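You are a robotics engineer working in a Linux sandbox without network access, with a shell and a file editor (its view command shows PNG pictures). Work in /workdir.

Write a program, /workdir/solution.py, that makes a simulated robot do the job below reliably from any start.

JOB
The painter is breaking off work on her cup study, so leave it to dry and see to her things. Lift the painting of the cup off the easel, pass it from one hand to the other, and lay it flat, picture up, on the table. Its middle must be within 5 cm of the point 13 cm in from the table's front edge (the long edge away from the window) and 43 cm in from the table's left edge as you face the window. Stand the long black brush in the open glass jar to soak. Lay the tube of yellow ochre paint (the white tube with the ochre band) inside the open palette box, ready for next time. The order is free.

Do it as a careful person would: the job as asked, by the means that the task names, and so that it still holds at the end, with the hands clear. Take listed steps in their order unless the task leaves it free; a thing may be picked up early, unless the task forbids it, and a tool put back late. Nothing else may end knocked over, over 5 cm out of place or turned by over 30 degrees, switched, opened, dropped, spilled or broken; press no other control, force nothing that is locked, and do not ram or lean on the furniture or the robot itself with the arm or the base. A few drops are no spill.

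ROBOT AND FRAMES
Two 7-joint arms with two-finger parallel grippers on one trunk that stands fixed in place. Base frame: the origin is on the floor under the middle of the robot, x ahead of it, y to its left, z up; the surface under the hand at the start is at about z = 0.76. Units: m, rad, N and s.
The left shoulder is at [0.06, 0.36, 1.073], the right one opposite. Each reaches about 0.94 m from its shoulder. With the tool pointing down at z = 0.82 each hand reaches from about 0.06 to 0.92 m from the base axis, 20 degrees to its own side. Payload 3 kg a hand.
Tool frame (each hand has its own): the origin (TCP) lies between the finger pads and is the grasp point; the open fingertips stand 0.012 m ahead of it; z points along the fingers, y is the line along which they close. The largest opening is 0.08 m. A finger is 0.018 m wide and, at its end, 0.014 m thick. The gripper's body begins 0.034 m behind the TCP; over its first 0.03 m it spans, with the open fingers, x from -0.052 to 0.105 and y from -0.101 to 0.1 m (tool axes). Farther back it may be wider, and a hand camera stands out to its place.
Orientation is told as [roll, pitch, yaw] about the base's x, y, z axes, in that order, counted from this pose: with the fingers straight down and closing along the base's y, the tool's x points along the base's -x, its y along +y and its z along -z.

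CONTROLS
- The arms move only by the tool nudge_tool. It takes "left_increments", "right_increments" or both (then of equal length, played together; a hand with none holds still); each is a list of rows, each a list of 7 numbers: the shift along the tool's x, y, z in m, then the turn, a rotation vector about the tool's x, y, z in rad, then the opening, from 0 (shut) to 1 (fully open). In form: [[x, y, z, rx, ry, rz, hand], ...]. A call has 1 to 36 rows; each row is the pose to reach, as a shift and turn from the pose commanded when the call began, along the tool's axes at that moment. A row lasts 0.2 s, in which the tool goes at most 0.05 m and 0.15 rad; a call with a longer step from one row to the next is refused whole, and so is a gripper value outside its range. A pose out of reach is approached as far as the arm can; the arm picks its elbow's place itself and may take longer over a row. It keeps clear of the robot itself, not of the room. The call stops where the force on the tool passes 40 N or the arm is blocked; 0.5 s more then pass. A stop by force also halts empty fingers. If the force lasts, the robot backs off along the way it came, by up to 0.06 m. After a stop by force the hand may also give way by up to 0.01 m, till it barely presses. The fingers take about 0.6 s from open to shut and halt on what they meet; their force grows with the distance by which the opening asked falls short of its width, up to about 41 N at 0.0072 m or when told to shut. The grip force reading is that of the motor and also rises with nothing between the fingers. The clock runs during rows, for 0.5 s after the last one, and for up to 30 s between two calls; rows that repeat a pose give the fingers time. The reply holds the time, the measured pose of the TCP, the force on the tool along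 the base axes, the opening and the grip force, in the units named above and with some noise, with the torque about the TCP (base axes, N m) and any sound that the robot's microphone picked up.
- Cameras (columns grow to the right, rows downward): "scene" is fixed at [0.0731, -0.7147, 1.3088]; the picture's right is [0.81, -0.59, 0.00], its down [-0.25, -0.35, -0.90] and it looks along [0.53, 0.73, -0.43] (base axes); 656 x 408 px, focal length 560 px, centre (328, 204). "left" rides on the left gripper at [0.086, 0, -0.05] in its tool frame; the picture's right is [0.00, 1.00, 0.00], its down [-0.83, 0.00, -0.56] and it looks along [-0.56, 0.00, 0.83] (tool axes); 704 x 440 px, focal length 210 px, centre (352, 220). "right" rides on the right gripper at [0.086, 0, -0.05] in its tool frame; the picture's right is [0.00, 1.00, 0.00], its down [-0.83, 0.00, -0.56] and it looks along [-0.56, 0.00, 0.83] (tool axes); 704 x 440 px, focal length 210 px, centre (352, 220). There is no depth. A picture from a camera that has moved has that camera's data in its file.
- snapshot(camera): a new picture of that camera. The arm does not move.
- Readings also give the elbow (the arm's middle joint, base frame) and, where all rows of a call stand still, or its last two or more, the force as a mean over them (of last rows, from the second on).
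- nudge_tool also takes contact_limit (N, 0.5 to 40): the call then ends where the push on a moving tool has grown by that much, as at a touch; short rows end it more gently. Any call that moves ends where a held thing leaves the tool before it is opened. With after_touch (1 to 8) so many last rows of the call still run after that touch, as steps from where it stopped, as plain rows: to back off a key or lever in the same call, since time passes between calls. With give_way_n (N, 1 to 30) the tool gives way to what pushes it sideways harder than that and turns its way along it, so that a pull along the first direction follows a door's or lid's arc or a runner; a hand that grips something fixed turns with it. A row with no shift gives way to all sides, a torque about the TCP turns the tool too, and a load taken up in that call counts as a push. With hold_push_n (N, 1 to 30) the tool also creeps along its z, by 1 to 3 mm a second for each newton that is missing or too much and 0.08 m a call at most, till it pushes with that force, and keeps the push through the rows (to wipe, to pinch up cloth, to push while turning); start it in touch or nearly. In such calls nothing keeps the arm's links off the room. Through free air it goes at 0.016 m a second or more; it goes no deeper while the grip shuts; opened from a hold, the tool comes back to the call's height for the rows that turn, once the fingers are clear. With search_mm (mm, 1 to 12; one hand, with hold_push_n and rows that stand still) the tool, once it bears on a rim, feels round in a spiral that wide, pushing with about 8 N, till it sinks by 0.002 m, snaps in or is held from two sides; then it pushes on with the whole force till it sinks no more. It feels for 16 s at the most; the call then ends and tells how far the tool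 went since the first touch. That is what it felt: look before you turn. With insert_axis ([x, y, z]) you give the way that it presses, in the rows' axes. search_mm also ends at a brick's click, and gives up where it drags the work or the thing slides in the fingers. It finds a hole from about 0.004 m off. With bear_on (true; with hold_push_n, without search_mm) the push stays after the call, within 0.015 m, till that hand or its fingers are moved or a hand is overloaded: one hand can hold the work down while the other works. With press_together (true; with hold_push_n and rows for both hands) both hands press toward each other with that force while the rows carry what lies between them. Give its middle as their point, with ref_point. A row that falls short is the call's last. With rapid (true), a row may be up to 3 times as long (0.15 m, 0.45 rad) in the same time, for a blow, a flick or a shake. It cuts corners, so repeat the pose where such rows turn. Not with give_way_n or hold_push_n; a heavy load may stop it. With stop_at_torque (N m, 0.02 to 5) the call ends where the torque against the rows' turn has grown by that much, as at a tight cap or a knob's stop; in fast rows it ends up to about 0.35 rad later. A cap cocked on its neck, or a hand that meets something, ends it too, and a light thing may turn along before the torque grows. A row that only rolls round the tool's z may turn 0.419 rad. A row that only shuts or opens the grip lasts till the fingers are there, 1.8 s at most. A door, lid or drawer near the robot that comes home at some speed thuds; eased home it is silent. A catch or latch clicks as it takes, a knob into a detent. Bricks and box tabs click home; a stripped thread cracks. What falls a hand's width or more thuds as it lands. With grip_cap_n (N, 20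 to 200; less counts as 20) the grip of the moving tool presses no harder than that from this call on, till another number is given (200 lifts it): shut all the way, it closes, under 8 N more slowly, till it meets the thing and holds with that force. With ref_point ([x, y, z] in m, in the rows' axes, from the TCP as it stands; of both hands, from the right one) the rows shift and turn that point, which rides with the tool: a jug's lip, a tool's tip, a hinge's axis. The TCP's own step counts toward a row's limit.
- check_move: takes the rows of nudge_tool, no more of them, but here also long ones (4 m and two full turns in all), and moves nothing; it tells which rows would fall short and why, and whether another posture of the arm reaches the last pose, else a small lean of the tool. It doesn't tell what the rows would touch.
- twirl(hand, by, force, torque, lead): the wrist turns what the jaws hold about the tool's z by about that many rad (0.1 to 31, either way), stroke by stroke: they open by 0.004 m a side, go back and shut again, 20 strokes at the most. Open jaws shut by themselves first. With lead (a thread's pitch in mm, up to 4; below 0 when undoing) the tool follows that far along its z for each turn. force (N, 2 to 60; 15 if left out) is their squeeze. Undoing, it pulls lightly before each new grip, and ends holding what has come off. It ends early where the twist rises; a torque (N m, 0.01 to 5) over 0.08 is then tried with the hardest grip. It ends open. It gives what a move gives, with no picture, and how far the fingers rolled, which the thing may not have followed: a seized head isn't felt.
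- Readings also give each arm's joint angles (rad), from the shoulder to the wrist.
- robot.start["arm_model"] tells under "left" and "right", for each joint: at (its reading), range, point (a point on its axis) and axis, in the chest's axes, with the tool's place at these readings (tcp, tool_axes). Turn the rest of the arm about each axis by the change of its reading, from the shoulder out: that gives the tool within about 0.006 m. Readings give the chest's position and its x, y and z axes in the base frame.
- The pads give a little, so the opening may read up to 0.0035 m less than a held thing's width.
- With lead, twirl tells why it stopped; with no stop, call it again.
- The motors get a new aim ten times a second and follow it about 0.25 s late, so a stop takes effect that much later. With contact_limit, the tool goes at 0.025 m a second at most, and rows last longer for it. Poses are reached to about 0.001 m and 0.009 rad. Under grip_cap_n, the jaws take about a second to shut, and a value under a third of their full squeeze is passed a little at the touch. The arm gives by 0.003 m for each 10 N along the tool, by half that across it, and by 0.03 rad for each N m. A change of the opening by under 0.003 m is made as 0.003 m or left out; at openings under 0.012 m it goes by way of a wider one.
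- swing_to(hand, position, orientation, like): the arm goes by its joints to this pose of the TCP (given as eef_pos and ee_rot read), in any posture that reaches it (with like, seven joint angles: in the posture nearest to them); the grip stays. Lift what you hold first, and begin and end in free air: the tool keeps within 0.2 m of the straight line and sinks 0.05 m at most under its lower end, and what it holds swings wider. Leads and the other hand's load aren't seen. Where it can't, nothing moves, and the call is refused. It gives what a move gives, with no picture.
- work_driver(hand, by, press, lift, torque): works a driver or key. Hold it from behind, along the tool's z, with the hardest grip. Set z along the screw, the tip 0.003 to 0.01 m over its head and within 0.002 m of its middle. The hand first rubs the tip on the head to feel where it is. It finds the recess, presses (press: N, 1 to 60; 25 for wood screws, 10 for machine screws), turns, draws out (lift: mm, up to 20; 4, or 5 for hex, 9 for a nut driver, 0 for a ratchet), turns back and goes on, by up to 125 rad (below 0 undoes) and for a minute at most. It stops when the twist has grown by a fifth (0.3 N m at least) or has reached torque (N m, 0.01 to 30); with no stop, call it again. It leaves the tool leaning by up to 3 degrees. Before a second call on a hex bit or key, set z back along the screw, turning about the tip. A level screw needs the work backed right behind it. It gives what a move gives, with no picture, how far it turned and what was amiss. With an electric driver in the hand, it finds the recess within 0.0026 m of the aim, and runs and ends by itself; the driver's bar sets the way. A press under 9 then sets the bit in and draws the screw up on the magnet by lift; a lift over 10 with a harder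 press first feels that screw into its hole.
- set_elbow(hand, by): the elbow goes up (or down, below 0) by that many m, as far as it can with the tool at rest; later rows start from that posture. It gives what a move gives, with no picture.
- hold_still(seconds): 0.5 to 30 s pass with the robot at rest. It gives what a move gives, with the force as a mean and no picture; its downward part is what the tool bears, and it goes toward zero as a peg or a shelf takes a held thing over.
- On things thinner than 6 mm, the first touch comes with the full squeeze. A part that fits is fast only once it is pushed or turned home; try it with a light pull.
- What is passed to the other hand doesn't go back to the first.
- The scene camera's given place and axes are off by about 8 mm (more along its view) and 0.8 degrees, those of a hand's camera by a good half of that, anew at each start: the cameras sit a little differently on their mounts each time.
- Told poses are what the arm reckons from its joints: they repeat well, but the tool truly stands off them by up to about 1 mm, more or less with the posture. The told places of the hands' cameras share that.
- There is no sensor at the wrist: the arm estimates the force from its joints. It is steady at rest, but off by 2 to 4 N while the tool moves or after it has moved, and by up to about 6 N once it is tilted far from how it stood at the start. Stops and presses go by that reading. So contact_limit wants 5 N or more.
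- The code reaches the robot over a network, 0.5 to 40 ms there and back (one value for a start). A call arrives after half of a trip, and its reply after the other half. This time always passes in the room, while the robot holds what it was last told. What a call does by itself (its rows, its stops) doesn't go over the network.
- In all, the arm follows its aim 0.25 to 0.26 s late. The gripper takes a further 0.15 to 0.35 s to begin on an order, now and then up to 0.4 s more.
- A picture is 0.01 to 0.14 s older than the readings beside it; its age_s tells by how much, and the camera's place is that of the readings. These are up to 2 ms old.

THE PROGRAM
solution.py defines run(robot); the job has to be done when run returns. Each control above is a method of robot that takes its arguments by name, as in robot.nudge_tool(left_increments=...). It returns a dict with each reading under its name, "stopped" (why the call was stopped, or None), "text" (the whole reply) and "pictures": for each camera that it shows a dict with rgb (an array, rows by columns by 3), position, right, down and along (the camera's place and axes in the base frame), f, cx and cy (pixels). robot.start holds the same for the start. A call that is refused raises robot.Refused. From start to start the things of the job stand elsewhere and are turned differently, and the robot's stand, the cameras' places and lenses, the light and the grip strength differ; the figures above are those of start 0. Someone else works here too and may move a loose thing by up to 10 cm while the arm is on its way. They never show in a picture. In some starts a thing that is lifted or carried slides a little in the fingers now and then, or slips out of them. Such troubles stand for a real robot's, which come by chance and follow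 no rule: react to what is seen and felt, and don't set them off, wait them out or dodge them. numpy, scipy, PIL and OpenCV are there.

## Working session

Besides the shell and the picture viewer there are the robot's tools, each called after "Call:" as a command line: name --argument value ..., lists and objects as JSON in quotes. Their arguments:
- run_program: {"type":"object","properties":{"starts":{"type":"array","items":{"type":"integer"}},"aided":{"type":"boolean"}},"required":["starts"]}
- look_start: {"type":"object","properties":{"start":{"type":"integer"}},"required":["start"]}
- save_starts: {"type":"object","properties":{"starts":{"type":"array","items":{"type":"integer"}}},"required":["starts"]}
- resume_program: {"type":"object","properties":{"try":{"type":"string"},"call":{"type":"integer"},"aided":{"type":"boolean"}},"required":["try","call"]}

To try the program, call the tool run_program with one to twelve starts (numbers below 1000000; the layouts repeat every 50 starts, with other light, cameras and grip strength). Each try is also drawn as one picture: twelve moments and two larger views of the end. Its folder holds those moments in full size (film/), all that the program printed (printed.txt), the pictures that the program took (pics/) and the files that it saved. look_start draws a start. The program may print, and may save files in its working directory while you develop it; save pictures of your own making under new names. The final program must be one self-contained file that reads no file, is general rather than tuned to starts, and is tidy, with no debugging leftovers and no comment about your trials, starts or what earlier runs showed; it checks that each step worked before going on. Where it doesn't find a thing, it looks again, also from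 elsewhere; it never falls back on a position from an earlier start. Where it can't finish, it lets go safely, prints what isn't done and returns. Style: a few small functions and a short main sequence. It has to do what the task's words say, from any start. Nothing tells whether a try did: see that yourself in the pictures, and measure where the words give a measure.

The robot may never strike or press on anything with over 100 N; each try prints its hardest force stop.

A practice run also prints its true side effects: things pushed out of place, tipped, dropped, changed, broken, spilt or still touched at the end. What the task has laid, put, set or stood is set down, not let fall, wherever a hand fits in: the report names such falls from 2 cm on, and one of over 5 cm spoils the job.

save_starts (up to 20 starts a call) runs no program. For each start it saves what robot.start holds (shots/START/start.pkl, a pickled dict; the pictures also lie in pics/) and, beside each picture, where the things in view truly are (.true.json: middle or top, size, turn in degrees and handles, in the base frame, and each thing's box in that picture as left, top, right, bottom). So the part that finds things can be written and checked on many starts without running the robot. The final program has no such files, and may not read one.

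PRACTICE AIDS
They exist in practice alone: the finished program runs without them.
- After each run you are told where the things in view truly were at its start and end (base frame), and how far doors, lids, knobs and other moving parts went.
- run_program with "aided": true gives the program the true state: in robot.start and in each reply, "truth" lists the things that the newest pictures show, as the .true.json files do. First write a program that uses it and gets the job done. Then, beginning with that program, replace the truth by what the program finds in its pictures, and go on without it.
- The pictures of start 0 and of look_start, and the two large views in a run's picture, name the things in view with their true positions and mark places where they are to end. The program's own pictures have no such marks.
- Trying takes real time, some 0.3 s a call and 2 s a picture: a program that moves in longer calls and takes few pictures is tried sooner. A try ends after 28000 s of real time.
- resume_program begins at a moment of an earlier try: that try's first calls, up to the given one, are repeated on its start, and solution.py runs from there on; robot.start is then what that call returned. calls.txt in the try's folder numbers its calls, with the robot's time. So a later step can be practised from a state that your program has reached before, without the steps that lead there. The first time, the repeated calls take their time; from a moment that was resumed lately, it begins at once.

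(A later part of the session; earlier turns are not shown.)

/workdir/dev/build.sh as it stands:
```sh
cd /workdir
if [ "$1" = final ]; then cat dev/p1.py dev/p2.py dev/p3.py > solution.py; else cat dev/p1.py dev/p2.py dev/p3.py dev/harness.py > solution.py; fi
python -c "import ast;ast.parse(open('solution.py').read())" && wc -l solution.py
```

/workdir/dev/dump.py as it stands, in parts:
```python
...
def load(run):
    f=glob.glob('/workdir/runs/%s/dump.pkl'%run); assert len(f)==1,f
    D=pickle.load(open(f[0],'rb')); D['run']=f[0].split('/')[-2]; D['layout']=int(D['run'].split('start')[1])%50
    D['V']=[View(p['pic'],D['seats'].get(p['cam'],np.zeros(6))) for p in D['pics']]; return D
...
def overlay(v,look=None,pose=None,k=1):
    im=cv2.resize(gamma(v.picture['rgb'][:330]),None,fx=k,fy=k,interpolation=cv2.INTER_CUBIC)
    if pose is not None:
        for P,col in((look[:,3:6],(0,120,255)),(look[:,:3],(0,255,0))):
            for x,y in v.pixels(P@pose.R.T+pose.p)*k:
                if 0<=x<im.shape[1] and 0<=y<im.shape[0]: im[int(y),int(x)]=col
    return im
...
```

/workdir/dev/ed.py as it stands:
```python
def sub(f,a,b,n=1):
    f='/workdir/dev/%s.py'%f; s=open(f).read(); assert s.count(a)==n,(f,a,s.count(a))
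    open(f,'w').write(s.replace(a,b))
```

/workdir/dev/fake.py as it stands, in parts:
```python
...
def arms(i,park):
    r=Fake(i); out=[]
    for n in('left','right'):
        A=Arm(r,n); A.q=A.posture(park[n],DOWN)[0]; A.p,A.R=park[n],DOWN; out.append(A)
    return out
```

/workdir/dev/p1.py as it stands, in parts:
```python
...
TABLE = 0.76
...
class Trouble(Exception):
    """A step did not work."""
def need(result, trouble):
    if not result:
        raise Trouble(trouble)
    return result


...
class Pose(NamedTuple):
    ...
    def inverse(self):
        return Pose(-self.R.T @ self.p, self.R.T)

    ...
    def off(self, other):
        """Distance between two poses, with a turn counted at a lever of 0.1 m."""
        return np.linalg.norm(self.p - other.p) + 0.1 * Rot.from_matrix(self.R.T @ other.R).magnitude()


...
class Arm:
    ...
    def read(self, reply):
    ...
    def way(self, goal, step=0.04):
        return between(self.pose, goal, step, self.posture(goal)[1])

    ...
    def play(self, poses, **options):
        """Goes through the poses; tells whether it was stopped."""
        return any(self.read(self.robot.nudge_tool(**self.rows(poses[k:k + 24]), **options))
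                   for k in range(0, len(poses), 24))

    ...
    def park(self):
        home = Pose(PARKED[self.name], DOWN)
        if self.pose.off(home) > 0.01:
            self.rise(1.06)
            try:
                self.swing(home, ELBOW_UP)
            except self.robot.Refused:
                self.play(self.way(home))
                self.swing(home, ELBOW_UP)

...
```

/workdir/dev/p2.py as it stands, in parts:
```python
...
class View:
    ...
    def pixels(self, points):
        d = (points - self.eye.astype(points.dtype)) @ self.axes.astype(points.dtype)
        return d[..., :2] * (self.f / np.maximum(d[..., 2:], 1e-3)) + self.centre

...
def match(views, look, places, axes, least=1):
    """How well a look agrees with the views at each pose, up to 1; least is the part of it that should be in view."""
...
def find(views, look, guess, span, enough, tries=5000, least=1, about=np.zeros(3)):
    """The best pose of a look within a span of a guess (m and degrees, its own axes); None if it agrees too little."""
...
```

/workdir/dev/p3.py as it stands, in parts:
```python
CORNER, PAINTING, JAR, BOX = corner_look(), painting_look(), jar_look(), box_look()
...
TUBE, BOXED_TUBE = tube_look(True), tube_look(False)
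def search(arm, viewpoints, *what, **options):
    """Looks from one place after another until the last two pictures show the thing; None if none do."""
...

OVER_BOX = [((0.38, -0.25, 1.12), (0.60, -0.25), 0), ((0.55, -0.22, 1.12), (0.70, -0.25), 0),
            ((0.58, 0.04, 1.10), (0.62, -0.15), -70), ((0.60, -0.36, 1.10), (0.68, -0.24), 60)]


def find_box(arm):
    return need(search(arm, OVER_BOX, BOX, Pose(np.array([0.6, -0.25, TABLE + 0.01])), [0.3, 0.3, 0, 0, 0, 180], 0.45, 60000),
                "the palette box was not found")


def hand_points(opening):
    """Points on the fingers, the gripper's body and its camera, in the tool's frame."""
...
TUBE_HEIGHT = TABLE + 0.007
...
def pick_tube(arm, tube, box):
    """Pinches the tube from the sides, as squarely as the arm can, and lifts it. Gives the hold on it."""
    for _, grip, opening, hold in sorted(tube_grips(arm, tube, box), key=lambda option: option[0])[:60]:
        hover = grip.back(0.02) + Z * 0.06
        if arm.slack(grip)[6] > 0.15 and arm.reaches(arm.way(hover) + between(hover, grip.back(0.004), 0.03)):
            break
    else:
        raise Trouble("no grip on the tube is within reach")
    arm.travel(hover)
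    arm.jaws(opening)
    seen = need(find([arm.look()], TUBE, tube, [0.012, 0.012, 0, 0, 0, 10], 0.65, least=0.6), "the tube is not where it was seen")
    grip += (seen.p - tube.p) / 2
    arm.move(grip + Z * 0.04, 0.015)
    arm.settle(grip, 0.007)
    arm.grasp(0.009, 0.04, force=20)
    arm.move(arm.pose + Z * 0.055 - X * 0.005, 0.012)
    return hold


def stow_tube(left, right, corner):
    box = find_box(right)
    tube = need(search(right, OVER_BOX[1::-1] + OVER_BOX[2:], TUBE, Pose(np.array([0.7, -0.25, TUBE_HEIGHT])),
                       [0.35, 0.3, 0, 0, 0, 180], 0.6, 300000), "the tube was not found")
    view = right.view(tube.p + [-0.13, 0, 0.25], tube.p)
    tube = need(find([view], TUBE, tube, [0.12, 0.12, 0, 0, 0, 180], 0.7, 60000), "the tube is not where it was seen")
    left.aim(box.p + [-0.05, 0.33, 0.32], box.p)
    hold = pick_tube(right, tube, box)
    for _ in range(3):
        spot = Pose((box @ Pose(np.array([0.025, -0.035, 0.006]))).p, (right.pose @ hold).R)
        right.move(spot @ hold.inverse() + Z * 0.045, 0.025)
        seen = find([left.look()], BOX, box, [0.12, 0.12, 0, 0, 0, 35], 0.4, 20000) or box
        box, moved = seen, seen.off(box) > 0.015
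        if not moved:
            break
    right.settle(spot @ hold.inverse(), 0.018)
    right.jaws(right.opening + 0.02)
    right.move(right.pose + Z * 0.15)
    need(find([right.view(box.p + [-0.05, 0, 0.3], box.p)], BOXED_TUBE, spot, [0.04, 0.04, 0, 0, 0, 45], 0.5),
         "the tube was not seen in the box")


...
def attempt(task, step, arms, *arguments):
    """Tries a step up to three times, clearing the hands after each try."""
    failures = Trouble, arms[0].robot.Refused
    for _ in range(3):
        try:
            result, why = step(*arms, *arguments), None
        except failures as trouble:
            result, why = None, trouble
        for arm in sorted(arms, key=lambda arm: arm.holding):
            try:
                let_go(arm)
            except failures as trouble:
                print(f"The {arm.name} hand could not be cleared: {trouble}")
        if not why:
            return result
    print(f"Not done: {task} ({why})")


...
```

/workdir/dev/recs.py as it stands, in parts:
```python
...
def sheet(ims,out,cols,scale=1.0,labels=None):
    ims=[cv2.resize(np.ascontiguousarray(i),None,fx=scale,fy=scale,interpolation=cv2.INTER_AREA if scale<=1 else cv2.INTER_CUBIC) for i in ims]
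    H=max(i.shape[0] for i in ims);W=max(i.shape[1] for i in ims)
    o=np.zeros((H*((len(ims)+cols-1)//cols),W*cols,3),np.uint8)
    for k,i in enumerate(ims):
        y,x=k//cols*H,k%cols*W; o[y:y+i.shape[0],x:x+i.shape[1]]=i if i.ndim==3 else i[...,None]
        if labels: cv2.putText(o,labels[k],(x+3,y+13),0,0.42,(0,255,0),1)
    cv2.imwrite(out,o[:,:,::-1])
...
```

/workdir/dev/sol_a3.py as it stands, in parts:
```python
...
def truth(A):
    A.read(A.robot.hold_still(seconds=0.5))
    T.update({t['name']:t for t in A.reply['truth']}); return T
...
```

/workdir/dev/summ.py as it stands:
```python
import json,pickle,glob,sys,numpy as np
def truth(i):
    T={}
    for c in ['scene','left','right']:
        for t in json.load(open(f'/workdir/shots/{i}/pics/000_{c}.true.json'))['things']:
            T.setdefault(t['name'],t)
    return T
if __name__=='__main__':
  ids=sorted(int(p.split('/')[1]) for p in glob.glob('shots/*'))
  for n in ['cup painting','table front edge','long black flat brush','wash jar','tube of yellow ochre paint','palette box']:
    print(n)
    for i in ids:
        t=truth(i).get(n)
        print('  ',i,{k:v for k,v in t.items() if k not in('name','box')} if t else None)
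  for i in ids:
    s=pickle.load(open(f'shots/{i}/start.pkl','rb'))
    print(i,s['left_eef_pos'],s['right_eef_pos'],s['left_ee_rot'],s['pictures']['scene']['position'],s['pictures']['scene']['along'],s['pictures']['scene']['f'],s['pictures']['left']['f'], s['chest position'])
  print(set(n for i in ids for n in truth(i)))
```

```bash
cd /workdir; cat dev/dump.py; cat dev/ed.py; cat /tmp/t2.py; cat /tmp/t3.py; ls runs | tail -40
```

```text
import sys,os,pickle,glob,time; sys.path.insert(0,'/workdir/dev')
from recs import sheet,recs
exec(open('/workdir/dev/p1.py').read()+open('/workdir/dev/p2.py').read()+open('/workdir/dev/p3.py').read())
from summ import truth
np.set_printoptions(precision=3,suppress=True,linewidth=190)
def load(run):
    f=glob.glob('/workdir/runs/%s/dump.pkl'%run); assert len(f)==1,f
    D=pickle.load(open(f[0],'rb')); D['run']=f[0].split('/')[-2]; D['layout']=int(D['run'].split('start')[1])%50
    D['V']=[View(p['pic'],D['seats'].get(p['cam'],np.zeros(6))) for p in D['pics']]; return D
def loadall(pat='*'): return [load(f.split('/')[-2]) for f in sorted(glob.glob('/workdir/runs/%s/dump.pkl'%pat))]
def gamma(rgb): return (16*np.sqrt(rgb.astype(float).clip(0,254))).astype(np.uint8)
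def bright(t): return (16*np.sqrt(np.nan_to_num(np.exp(t)-6).clip(0,254))).astype(np.uint8)
def overlay(v,look=None,pose=None,k=1):
    im=cv2.resize(gamma(v.picture['rgb'][:330]),None,fx=k,fy=k,interpolation=cv2.INTER_CUBIC)
    if pose is not None:
        for P,col in((look[:,3:6],(0,120,255)),(look[:,:3],(0,255,0))):
            for x,y in v.pixels(P@pose.R.T+pose.p)*k:
                if 0<=x<im.shape[1] and 0<=y<im.shape[0]: im[int(y),int(x)]=col
    return im
def patch(v,pose,x0,x1,hy,res,z=0):
    G=np.stack(np.broadcast_arrays(np.arange(x0,x1,res),np.arange(hy,-hy,-res)[:,None],z),-1)
    return bright(v.sample(G@pose.R.T+pose.p))
def ypr(R): return np.round(Rot.from_matrix(R).as_euler('xyz', degrees=True), 1)
if __name__=='__main__':
    D=load(sys.argv[1]); ims=[];lab=[]
    for n in map(int,sys.argv[2].split(',')):
        f=next((f for f in D['finds'][::-1] if n in f['views']),None)
        look=globals().get(f['name'],UPRIGHT_BRUSH) if f else None
        ims.append(overlay(D['V'][n],look,Pose(*f['found']) if f else None)); lab.append('%d %s %s'%(n,D['pics'][n]['who'],'%s %.2f'%(f['name'],f['score']) if f else ''))
    sheet(ims,'/workdir/view/a.png',int(sys.argv[3]),float(sys.argv[4]),lab)
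def sub(f,a,b,n=1):
    f='/workdir/dev/%s.py'%f; s=open(f).read(); assert s.count(a)==n,(f,a,s.count(a))
    open(f,'w').write(s.replace(a,b))
exec(open('/workdir/dev/dump.py').read().split("if __name__")[0])
class Fake:
    def __init__(s,i): s.start=pickle.load(open('/workdir/shots/%d/start.pkl'%i,'rb'))
def arm(i,n):
    A=Arm(Fake(i),n); h=Pose(PARKED[n],DOWN); A.q=A.posture(h)[0]; A.pose=h; return A
if __name__=='__main__':
  L=arm(0,'left')
  for rot in (0,10,15,20):
    E=Pose(np.array([-0.105,0.068,0]),turn(Z,-rot)@frame(X,Z))
    for xe,ye in((.33,-.2),(.48,-.15),(.33,-.1)):
        P=Pose(np.array([xe+.388,ye+.272,.86]),turn(Z,-74)@turn(X,52)); g=P@E
        pts=hand_points(.044)@g.R.T+g.p; s=L.slack(g)
        print(rot,xe,ye,'low %.3f box %.3f'%(pts[:,2].min(),pts[-21:,2].min()),'slack',s.round(2),'%.3f'%stretch(L,g))
    print('   handover',L.slack(HANDOVER@E).round(2))
  R=arm(19,'right'); tube=Pose(np.array([.95,-.277,.767]),turn(Z,-90)); box=Pose(np.array([.683,-.197,.77]),turn(Z,180))
  for along,w in((.022,.025),(.048,.015),(-.04,.035)):
    res=[]
    for skew,tilt,lean,side in itertools.product(range(-80,81,5),range(-60,61,5),range(-15,16,5),(1,-1)):
        Rm=tube.R@turn(X,lean)@turn(Z,skew)@frame(-Z,side*Y)@turn(Y,tilt)
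        op=w/np.cos(np.radians(skew))+.018*abs(np.tan(np.radians(skew)))+.008
        if op>.08: continue
        pts=hand_points(op)@Rm.T
        g=Pose(tube.p+tube.R@[along,0,.004],Rm).back(.007); g+=Z*max(TABLE+.0015-g.p[2]-pts[:,2].min(),0)
        if g.p[2]<TABLE+.022: res.append((stretch(R,g),skew,tilt,lean,side,op,g.p[2],box_clearance(pts+g.p,box),Rm[2,0]))
    print(along); print(np.array(sorted(res)[:4]))
exec(open('/tmp/t2.py').read().split("if __name__=='__main__':\n  L")[0])
for i,dx,dyaw in ((0,0,0),(1,0,0),(10,0,0),(29,0,0),(19,0,0),(19,.002,3),(19,.002,-3),(27,0,0),(27,-.003,-4.5)):
    T=truth(i); 
    R=arm(i,'right'); pc=T['cup painting']['centre']; b=T['palette box']
    tube=Pose(np.array([pc[0]+.082+dx,pc[1]-.399,.767]),turn(Z,-90+dyaw)); box=Pose(np.array([*b['centre'][:2],.77]),turn(Z,b['yaw']))
    t=time.time(); G=sorted(tube_grips(R,tube,box),key=lambda o:o[0])
    for c,g,o,h in G[:60]:
        if R.slack(g)[6]>.15: print(i,len(G),'cost %.2f open %.3f'%(c,o),g.p-tube.p,ypr(g.R@DOWN),'st %.3f cl %.3f'%(R.stretch(g),box_clearance(hand_points(o)@g.R.T+g.p,box)),'%.1fs'%(time.time()-t)); break
    else: print(i,len(G),'none')
016_start388
016_start447
016_start510
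016_start564
017_start252
018_start602
019_start602
020_start652
020_start703
020_start754
020_start810
020_start865
020_start929
021_start865
022_start1005
022_start1056
022_start1108
022_start1163
022_start1219
022_start1277
022_start1338
022_start1390
022_start1442
022_start1493
023_start1519
023_start1577
023_start1640
023_start1656
023_start1746
023_start1801
023_start39
024_start1801
025_start1869
025_start1927
025_start1979
025_start2000
025_start2057
025_start2109
025_start2161
025_start2212
```

View /workdir/start0/pics/000_scene.png

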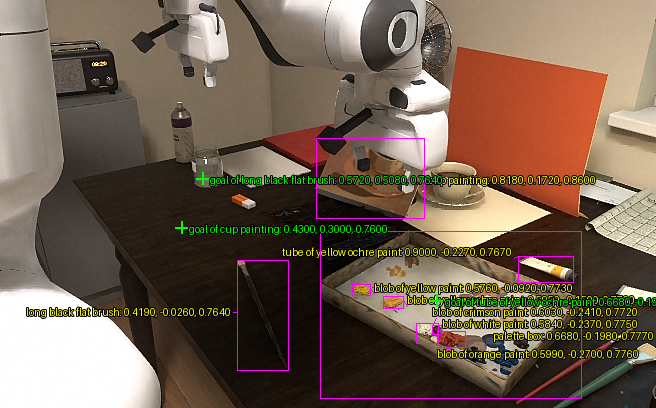

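```bash
cd /workdir; grep -n "stow_tube" -A30 runs/025_start2057/log.txt | cut -c1-170 | head -50; echo; grep -n "== stow_tube" -A14 runs/025_start1869/log.txt | cut -c1-170 | head -24
```

```text
38: 272.3 == stow_tube
39- 278.6 find BOX find_box:564 [30, 31] 0.74 ok [ 0.674 -0.249  0.77 ] [  0.    0.  -94.1] off 0.238
40: 284.6 find TUBE stow_tube:753 [32, 33] 0.59 NO [ 0.778 -0.538  0.767] [  0.    0.  -85.6] off 0.448
41: 290.9 find TUBE stow_tube:753 [33, 34] 0.51 NO [ 0.777 -0.537  0.767] [  0.    0.  -84.6] off 0.445
42: 298.9 find TUBE stow_tube:753 [34, 35] 0.73 ok [ 0.85  -0.275  0.767] [  0.    0.  -87.1] off 0.304
43: 305.1 find TUBE stow_tube:756 [36] 0.80 ok [ 0.85  -0.274  0.767] [  0.    0.  -87.9] off 0.002
44- 315.9 find TUBE pick_tube:742 [37] 0.65 NO [ 0.851 -0.275  0.767] [  0.    0.  -85.2] off 0.006
45- 315.9 TROUBLE the tube is not where it was seen
46: 329.4 == stow_tube
47- 336.4 find BOX find_box:564 [38, 39] 0.74 ok [ 0.674 -0.249  0.77 ] [  0.    0.  -94.2] off 0.239
48: 343.9 find TUBE stow_tube:753 [40, 41] 0.61 ok [ 0.778 -0.539  0.767] [  0.    0.  -86.8] off 0.451
49: 349.2   STOP right stow_tube:755 stopped in row 11 (right hand): the arm was blocked; the commanded pos [ 0.739 -0.53   0.992] o 0.0798
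50- 349.2 TROUBLE the right hand stopped short
51: 357.1 == stow_tube
52- 364.1 find BOX find_box:564 [42, 43] 0.74 ok [ 0.674 -0.249  0.77 ] [  0.    0.  -94.1] off 0.238
53: 370.9 find TUBE stow_tube:753 [44, 45] 0.67 ok [ 0.845 -0.276  0.767] [  0.    0.  -97.5] off 0.318
54: 376.5 find TUBE stow_tube:756 [46] 0.80 ok [ 0.849 -0.277  0.767] [  0.    0.  -90.2] off 0.016
55- 387.4 find TUBE pick_tube:742 [47] 0.77 ok [ 0.851 -0.276  0.767] [  0.    0.  -84.6] off 0.012
56- 390.9   feel r pick_tube:745 False [ 0.851 -0.299  0.778] o 0.0363 q [ 0.13  1.28 -0.1   0.77  0.11  1.11  1.61]
57- 392.6   grasp r pick_tube:746 None [ 0.85  -0.299  0.778] o 0.026 q [ 0.13  1.26 -0.1   0.8   0.11  1.08  1.61]
58: 397.6 find BOX stow_tube:762 [48] 0.71 ok [ 0.674 -0.25   0.77 ] [  0.    0.  -94.2] off 0.002
59: 400.4   feel r stow_tube:766 False [ 0.638 -0.292  0.788] o 0.026 q [ 0.22  0.57 -0.1   2.08  0.1   0.5   1.62]
60: 408.1 find BOXED_TUBE stow_tube:769 [49] 0.78 ok [ 0.632 -0.266  0.776] [ -0.1  -0.3 -83.5] off 0.018

44: 307.1 == stow_tube
45- 313.9 find BOX find_box:564 [35, 36] 0.66 ok [ 0.684 -0.197  0.77 ] [  0.    0.  179.6] off 0.413
46- 320.5 find TUBE stow_tube:753 [37, 38] 0.50 NO [ 0.875 -0.536  0.767] [  0.    0.  -86.4] off 0.486
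47- 327.3 find TUBE stow_tube:753 [38, 39] 0.50 NO [ 0.871 -0.536  0.767] [  0.   0. -95.] off 0.499
48- 335.1 find TUBE stow_tube:753 [39, 40] 0.56 NO [ 0.948 -0.276  0.767] [  0.    0.  -86.9] off 0.401
49- 335.1 TROUBLE the tube was not found
50: 342.9 == stow_tube
51- 349.7 find BOX find_box:564 [41, 42] 0.67 ok [ 0.684 -0.198  0.77 ] [  0.    0.  179.6] off 0.413
52- 356.2 find TUBE stow_tube:753 [43, 44] 0.50 NO [ 0.874 -0.536  0.767] [  0.    0.  -87.2] off 0.487
53- 362.3 find TUBE stow_tube:753 [44, 45] 0.48 NO [ 0.872 -0.536  0.767] [  0.    0.  -95.2] off 0.500
54- 370.0 find TUBE stow_tube:753 [45, 46] 0.56 NO [ 0.948 -0.275  0.767] [  0.    0.  -87.3] off 0.401
55- 370.0 TROUBLE the tube was not found
56: 377.0 == stow_tube
57- 383.3 find BOX find_box:564 [47, 48] 0.68 ok [ 0.685 -0.198  0.77 ] [  0.    0.  179.4] off 0.413
58- 389.2 find TUBE stow_tube:753 [49, 50] 0.53 NO [ 0.876 -0.536  0.767] [  0.    0.  -88.2] off 0.490
59- 395.3 find TUBE stow_tube:753 [50, 51] 0.50 NO [ 0.872 -0.536  0.767] [  0.    0.  -91.6] off 0.494
60- 403.0 find TUBE stow_tube:753 [51, 52] 0.54 NO [ 0.948 -0.275  0.767] [  0.    0.  -86.8] off 0.401
61- 403.0 TROUBLE the tube was not found
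```

```bash
cd /workdir; cat > /tmp/u1.py <<'E'
exec(open('/workdir/dev/dump.py').read().split("if __name__")[0])
import json
T=truth(0)
for k,v in T.items(): print(k,{a:b for a,b in v.items() if a in('centre','top','size','yaw')})
for i in range(50):
    T=truth(i); pc=np.array(T['cup painting']['centre']); t=T.get('tube of yellow ochre paint'); b=T['palette box']
    o=pc[:2]-[.388,.272]
    print(i,o.round(3),None if not t else (np.array(t['centre'][:2])-o).round(3),None if not t else t['yaw'],(np.array(b['centre'][:2])-o).round(3),b['yaw'])
E
python /tmp/u1.py
```

```text
cup painting {'centre': [0.818, 0.172, 0.86], 'size': [0.24, 0.18, 0.004], 'yaw': -74.0}
table front edge {'top': [0.43, -0.1, 0.76], 'size': [1.44, 0.22], 'yaw': -90.0}
long black flat brush {'centre': [0.419, -0.026, 0.764], 'size': [0.305, 0.011, 0.009], 'yaw': 75.0}
wash jar {'top': [0.572, 0.508, 0.764], 'size': [0.049, 0.049], 'yaw': -127.0}
tube of yellow ochre paint {'centre': [0.9, -0.227, 0.767], 'size': [0.024, 0.035, 0.104], 'yaw': -90.0}
palette {'top': [0.668, -0.198, 0.764], 'size': [0.325, 0.24], 'yaw': 101.0}
blob of yellow ochre paint {'centre': [0.595, -0.15, 0.773]}
blob of yellow paint {'centre': [0.576, -0.092, 0.773]}
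blob of white paint {'centre': [0.584, -0.237, 0.775]}
blob of crimson paint {'centre': [0.603, -0.241, 0.772]}
blob of orange paint {'centre': [0.599, -0.27, 0.776]}
palette box {'centre': [0.668, -0.198, 0.777], 'size': [0.335, 0.25, 0.035], 'yaw': 101.0}
remote number nine key {'centre': [0.62, 0.016, 0.78]}
remote number six key {'centre': [0.635, 0.016, 0.78]}
remote number zero key {'centre': [0.605, 0.029, 0.78]}
remote number eight key {'centre': [0.62, 0.029, 0.78]}
0 [ 0.43 -0.1 ] [ 0.47  -0.127] -90.0 [ 0.238 -0.098] 101.0
1 [ 0.43 -0.2 ] [ 0.47  -0.127] -90.0 [ 0.264 -0.063] -91.0
2 [ 0.33  -0.199] [ 0.47  -0.128] -90.0 [ 0.216 -0.119] -92.0
3 [ 0.38 -0.1 ] [ 0.47  -0.127] -90.0 [ 0.256 -0.044] 179.0
4 [ 0.33 -0.1 ] [ 0.47  -0.127] -90.0 [ 0.265 -0.063] -91.0
5 [ 0.38 -0.2 ] [ 0.47  -0.127] -90.0 [ 0.264 -0.063] -91.0
6 [ 0.38 -0.2 ] [ 0.47  -0.127] -90.0 [ 0.285 -0.081] 88.0
7 [ 0.38 -0.15] [ 0.47  -0.127] -90.0 [ 0.294 -0.099] -94.0
8 [ 0.43 -0.2 ] [ 0.47  -0.127] -90.0 [ 0.242 -0.093] 97.0
9 [ 0.38 -0.15] [ 0.47  -0.127] -90.0 [ 0.265 -0.063] -91.0
10 [ 0.43 -0.15] [ 0.47  -0.127] -90.0 [ 0.265 -0.063] -91.0
11 [ 0.43 -0.2 ] [ 0.47  -0.127] -90.0 [ 0.242 -0.088] -93.0
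12 [ 0.38  -0.149] [ 0.47  -0.128] -90.0 [ 0.265 -0.064] -91.0
13 [ 0.38 -0.15] [ 0.47  -0.127] -90.0 [ 0.273 -0.088] -94.0
14 [ 0.38 -0.15] [ 0.47  -0.127] -90.0 [ 0.265 -0.063] -91.0
15 [ 0.38  -0.199] [ 0.47  -0.128] -90.0 [ 0.207 -0.141] -175.0
16 [ 0.43 -0.15] [ 0.47  -0.127] -90.0 [ 0.229 -0.12 ] 90.0
17 [ 0.43 -0.1 ] [ 0.47  -0.127] -90.0 [ 0.249 -0.12 ] 91.0
18 [ 0.43  -0.199] [ 0.47  -0.128] -90.0 [ 0.244 -0.105] -86.0
19 [ 0.48 -0.15] [ 0.47  -0.127] -90.0 [ 0.203 -0.047] 180.0
20 [ 0.43  -0.149] [ 0.47  -0.128] -90.0 [ 0.262 -0.092] 97.0Traceback (most recent call last):
  File "/tmp/u1.py", line 6, in <module>
    T=truth(i); pc=np.array(T['cup painting']['centre']); t=T.get('tube of yellow ochre paint'); b=T['palette box']
                                                                                                   ~^^^^^^^^^^^^^^^
KeyError: 'palette box'
```

```bash
cd /workdir; cat > /tmp/u2.py <<'E'
exec(open('/workdir/dev/dump.py').read().split("if __name__")[0])
D=load('025_start2057'); E=load('025_start1869')
ims=[overlay(D['V'][n]) for n in (40,41,45,46)]+[overlay(E['V'][n]) for n in (37,40)]
sheet(ims,'/workdir/view/a.png',2,1.2,['40','41','45','46','37','40'])
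E
python /tmp/u2.py
```

```text
(no output)
```

View /workdir/view/a.png

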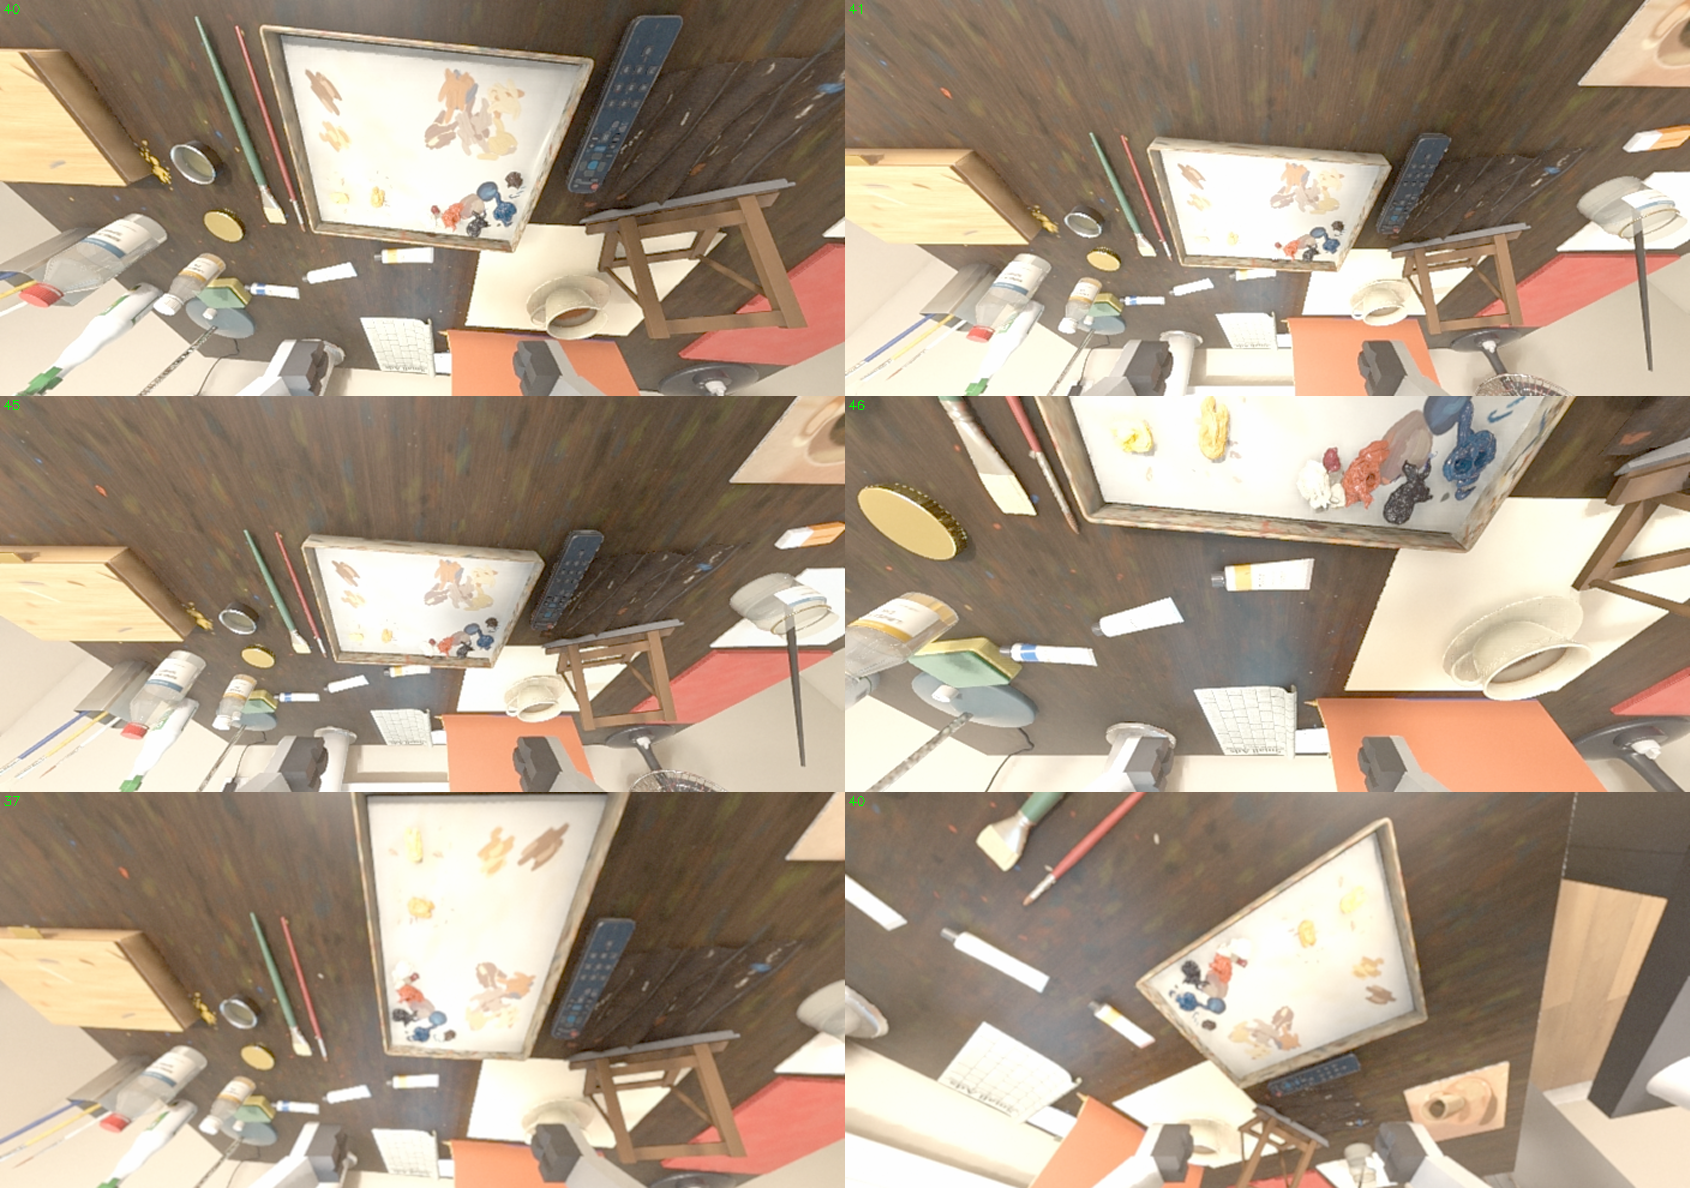

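```bash
cd /workdir; cat > /tmp/u3.py <<'E'
exec(open('/workdir/dev/dump.py').read().split("if __name__")[0])
from multiprocessing import Pool
def job(run):
    D=load(run); out=[]
    c=next(f for f in D['finds'] if f['name']=='CORNER'); corner=Pose(*c['found'])
    fs=[f for f in D['finds'] if f['name']=='TUBE' and len(f['views'])==1 and f['span'][5]==180]
    if not fs: return ''
    f=fs[0]; v=D['V'][f['views'][0]]
    t=time.time()
    g=corner@Pose(np.array([0.5,-0.95,.007]))
    a=find([v],TUBE,g,[.22,.2,0,0,0,180],-9,200000); sa=match([v],TUBE,a.p[None],a.R[None])[0]; dt=time.time()-t
    true=Pose(*f['found'])
    # mask
    P=np.array([[x,y,0] for x,y in((.06,.025),(.06,-.025),(-.06,-.025),(-.06,.025))])@true.R.T+true.p
    m=np.zeros(v.tone.shape[:2],np.uint8); cv2.fillPoly(m,[np.int32(v.pixels(P))],1)
    ring_=cv2.dilate(m,np.ones((9,9)))-m
    v.tone[m>0]=np.median(v.tone[ring_>0],0)
    b=find([v],TUBE,g,[.22,.35,0,0,0,180],-9,300000); sb=match([v],TUBE,b.p[None],b.R[None])[0]
    return '%s L%d true %.2f  glob %.2f off %.3f  false %.2f at %s  %.1fs'%(run,D['layout'],f['score'],sa,a.off(true),sb,(corner.inverse()@b).p[:2]-[.13,-.83],dt)
runs=[f.split('/')[-2] for f in sorted(glob.glob('/workdir/runs/02[0-5]*/dump.pkl'))]
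with Pool(4) as p:
    for s in p.imap(job,runs):
        if s: print(s)
E
nproc; OMP_NUM_THREADS=1 python /tmp/u3.py
```

```text
2
020_start652 L2 true 0.87  glob 0.87 off 0.000  false 0.57 at [ 0.591 -0.478]  2.3s
020_start703 L3 true 0.83  glob 0.83 off 0.000  false 0.58 at [ 0.379 -0.34 ]  2.2s
020_start754 L4 true 0.91  glob 0.91 off 0.000  false 0.57 at [ 0.399 -0.385]  2.1s
020_start810 L10 true 0.91  glob 0.91 off 0.000  false 0.57 at [ 0.382 -0.34 ]  2.3s
020_start865 L15 true 0.93  glob 0.93 off 0.000  false 0.59 at [ 0.531 -0.282]  3.1s
020_start929 L29 true 0.88  glob 0.88 off 0.000  false 0.66 at [ 0.387 -0.03 ]  1.2s
022_start1005 L5 true 0.91  glob 0.91 off 0.000  false 0.56 at [ 0.394 -0.386]  3.2s
022_start1056 L6 true 0.93  glob 0.93 off 0.000  false 0.60 at [ 0.525 -0.282]  3.4s
022_start1108 L8 true 0.90  glob 0.90 off 0.000  false 0.56 at [0.408 0.031]  1.1s
022_start1163 L13 true 0.89  glob 0.89 off 0.000  false 0.60 at [ 0.401 -0.388]  1.1s
022_start1277 L27 true 0.84  glob 0.84 off 0.000  false 0.64 at [ 0.403 -0.206]  2.2s
022_start1338 L38 true 0.88  glob 0.88 off 0.000  false 0.60 at [ 0.398 -0.385]  2.2s
022_start1390 L40 true 0.91  glob 0.91 off 0.000  false 0.52 at [ 0.596 -0.471]  2.3s
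022_start1442 L42 true 0.87  glob 0.87 off 0.000  false 0.57 at [ 0.403 -0.389]  2.3s
022_start1493 L43 true 0.93  glob 0.93 off 0.000  false 0.56 at [ 0.526 -0.284]  2.2s
023_start1519 L19 true 0.83  glob 0.83 off 0.000  false 0.57 at [ 0.399 -0.384]  2.3s
023_start1577 L27 true 0.85  glob 0.85 off 0.000  false 0.61 at [ 0.403 -0.207]  2.3s
023_start1640 L40 true 0.90  glob 0.90 off 0.000  false 0.59 at [ 0.399 -0.39 ]  2.3s
023_start1656 L6 true 0.92  glob 0.92 off 0.000  false 0.58 at [ 0.525 -0.283]  2.3s
023_start1746 L46 true 0.93  glob 0.93 off 0.000  false 0.59 at [ 0.53  -0.283]  2.3s
023_start1801 L1 true 0.81  glob 0.81 off 0.000  false 0.57 at [ 0.396 -0.382]  2.0s
023_start39 L39 true 0.82  glob 0.82 off 0.000  false 0.62 at [ 0.398 -0.386]  2.6s
025_start1927 L27 true 0.85  glob 0.85 off 0.000  false 0.64 at [ 0.407 -0.203]  2.3s
025_start1979 L29 true 0.91  glob 0.91 off 0.000  false 0.67 at [ 0.388 -0.032]  2.1s
025_start2000 L0 true 0.91  glob 0.91 off 0.000  false 0.56 at [ 0.531 -0.277]  2.0s
025_start2057 L7 true 0.80  glob 0.80 off 0.000  false 0.59 at [ 0.402 -0.385]  2.2s
025_start2109 L9 true 0.90  glob 0.90 off 0.000  false 0.53 at [ 0.593 -0.456]  2.2s
025_start2161 L11 true 0.92  glob 0.92 off 0.000  false 0.60 at [ 0.53  -0.282]  2.2s
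025_start2212 L12 true 0.89  glob 0.89 off 0.000  false 0.57 at [ 0.403 -0.384]  2.3s
```

```bash
cd /workdir; cat > /tmp/u4.py <<'E'
exec(open('/workdir/dev/dump.py').read().split("if __name__")[0])
from multiprocessing import Pool
def job(run):
    D=load(run); out=[]
    fs=[f for f in D['finds'] if f['name']=='BOXED_TUBE']
    if not fs: return ''
    f=fs[0]; v=D['V'][f['views'][0]]; true=Pose(*f['found'])
    fb=[f for f in D['finds'] if f['name']=='BOX' and len(f['views'])==2][-1]; box=Pose(*fb['found'])
    g=box+Z*.006
    a=find([v],BOXED_TUBE,g,[.14,.1,0,0,0,180],-9,60000); sa=match([v],BOXED_TUBE,a.p[None],a.R[None])[0]
    w=D['V'][fb['views'][1]]
    b=find([w],BOXED_TUBE,g,[.14,.1,0,0,0,180],-9,60000); sb=match([w],BOXED_TUBE,b.p[None],b.R[None])[0]
    return '%s L%d true %.2f  glob %.2f off %.3f  false %.2f at %s'%(run,D['layout'],f['score'],sa,a.off(true),sb,(box.inverse()@b).p[:2])
runs=[f.split('/')[-2] for f in sorted(glob.glob('/workdir/runs/02[2-5]*/dump.pkl'))]
with Pool(2) as p:
    for s in p.imap(job,runs):
        if s: print(s)
E
OMP_NUM_THREADS=1 python /tmp/u4.py
```

```text
022_start1005 L5 true 0.81  glob 0.81 off 0.000  false 0.71 at [-0.044  0.044]
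022_start1056 L6 true 0.88  glob 0.88 off 0.000  false 0.81 at [-0.046  0.069]
022_start1108 L8 true 0.86  glob 0.86 off 0.000  false 0.72 at [-0.049  0.07 ]
022_start1163 L13 true 0.80  glob 0.80 off 0.000  false 0.71 at [-0.044  0.043]
022_start1338 L38 true 0.82  glob 0.82 off 0.000  false 0.68 at [-0.044  0.05 ]
022_start1390 L40 true 0.78  glob 0.78 off 0.000  false 0.71 at [-0.043  0.056]
022_start1442 L42 true 0.85  glob 0.85 off 0.000  false 0.76 at [-0.057  0.071]
022_start1493 L43 true 0.85  glob 0.85 off 0.000  false 0.81 at [-0.039  0.051]
023_start1577 L27 true 0.80  glob 0.80 off 0.001  false 0.69 at [-0.047  0.045]
023_start1640 L40 true 0.83  glob 0.83 off 0.001  false 0.79 at [-0.043  0.056]
023_start1656 L6 true 0.86  glob 0.87 off 0.277  false 0.80 at [-0.048  0.071]
023_start1746 L46 true 0.85  glob 0.86 off 0.381  false 0.86 at [-0.041  0.058]
023_start1801 L1 true 0.74  glob 0.90 off 0.256  false 0.90 at [0.128 0.007]
023_start39 L39 true 0.76  glob 0.76 off 0.000  false 0.71 at [-0.041  0.046]
025_start1927 L27 true 0.82  glob 0.82 off 0.001  false 0.75 at [-0.048  0.045]
025_start1979 L29 true 0.85  glob 0.85 off 0.001  false 0.78 at [-0.054  0.056]
025_start2000 L0 true 0.84  glob 0.84 off 0.000  false 0.75 at [-0.04   0.062]
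025_start2057 L7 true 0.78  glob 0.78 off 0.001  false 0.72 at [-0.043  0.043]
025_start2109 L9 true 0.79  glob 0.79 off 0.009  false 0.70 at [-0.041  0.048]
025_start2161 L11 true 0.83  glob 0.88 off 0.282  false 0.83 at [-0.045  0.057]
025_start2212 L12 true 0.82  glob 0.82 off 0.001  false 0.72 at [-0.042  0.044]
```

```bash
cd /workdir; sed -i 's/b=find(\[w\],BOXED_TUBE,g,\[.14,.1,0,0,0,180\],-9,60000)/b=find([w],BOXED_TUBE,Pose(*f["guess"]),[.04,.04,0,0,0,45],-9)/' /tmp/u4.py; OMP_NUM_THREADS=1 python /tmp/u4.py | awk '{print $2,$4,$10}' | tr '\n' ';'
```

```text
L5 0.81 0.31;L6 0.88 0.44;L8 0.86 0.38;L13 0.80 0.30;L38 0.82 0.30;L40 0.78 0.27;L42 0.85 0.38;L43 0.85 0.37;L27 0.80 0.30;L40 0.83 0.26;L6 0.86 0.48;L46 0.85 0.36;L1 0.74 0.34;L39 0.76 0.28;L27 0.82 0.43;L29 0.85 0.53;L0 0.84 0.36;L7 0.78 0.27;L9 0.79 0.40;L11 0.83 0.38;L12 0.82 0.42;
```

```bash
cd /workdir; cat > /tmp/e1.py <<'E'
exec(open('/workdir/dev/ed.py').read())
sub('p3','''def stow_tube(left, right, corner):
    box = find_box(right)
    tube = need(search(right, OVER_BOX[1::-1] + OVER_BOX[2:], TUBE, Pose(np.array([0.7, -0.25, TUBE_HEIGHT])),
                       [0.35, 0.3, 0, 0, 0, 180], 0.6, 300000), "the tube was not found")
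    view = right.view(tube.p + [-0.13, 0, 0.25], tube.p)
    tube = need(find([view], TUBE, tube, [0.12, 0.12, 0, 0, 0, 180], 0.7, 60000), "the tube is not where it was seen")
''','''def find_tube(arm, corner):
    """Looks round the palette box from close above, as its walls hide the tube from the front."""
    zone = corner @ Pose(np.array([0.45, -0.95, TUBE_HEIGHT - TABLE]))
    for shift in ((0.14, 0, 0), (0.1, -0.08, 0), (0, 0.05, 0), (-0.12, -0.03, 0)):
        view = arm.view(zone.p + shift + [-0.13, 0, 0.25], zone.p + shift)
        tube = find([view], TUBE, zone, [0.3, 0.16, 0, 0, 0, 180], 0.73, 300000)
        if tube:
            return tube
    raise Trouble("the tube was not found")


def stow_tube(left, right, corner):
    box = find_box(right)
    tube = find_tube(right, corner)
''')
sub('p3','[0.012, 0.012, 0, 0, 0, 10], 0.65, least=0.6)','[0.012, 0.012, 0, 0, 0, 10], 0.55, least=0.6)')
sub('p3','[0.04, 0.04, 0, 0, 0, 45], 0.5)','[0.04, 0.04, 0, 0, 0, 45], 0.62)')
sub('p3','sorted(arms, key=lambda arm: arm.holding)','sorted(arms[::-1], key=lambda arm: arm.holding)')
sub('p1','self.play(self.way(home))','self.play(self.way(home), contact_limit=10)')
sub('p3','''OVER_BOX = [((0.38, -0.25, 1.12), (0.60, -0.25), 0), ((0.55, -0.22, 1.12), (0.70, -0.25), 0),
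            ((0.58, 0.04, 1.10), (0.62, -0.15), -70), ((0.60, -0.36, 1.10), (0.68, -0.24), 60)]


def find_box(arm):
    return need(search(arm, OVER_BOX, BOX, Pose(np.array([0.6, -0.25, TABLE + 0.01])), [0.3, 0.3, 0, 0, 0, 180], 0.45, 60000),
                "the palette box was not found")
''','''def find_box(arm):
    viewpoints = [((0.38, -0.25, 1.12), (0.60, -0.25), 0), ((0.55, -0.22, 1.12), (0.70, -0.25), 0),
                  ((0.58, 0.04, 1.10), (0.62, -0.15), -70), ((0.60, -0.36, 1.10), (0.68, -0.24), 60)]
    zone = Pose(np.array([0.6, -0.25, TABLE + 0.01])), [0.3, 0.3, 0, 0, 0, 180]
    return need(search(arm, viewpoints, BOX, *zone, 0.45, 60000), "the palette box was not found")
''')
E
python /tmp/e1.py; sh dev/build.sh
```

```text
880 solution.py
```

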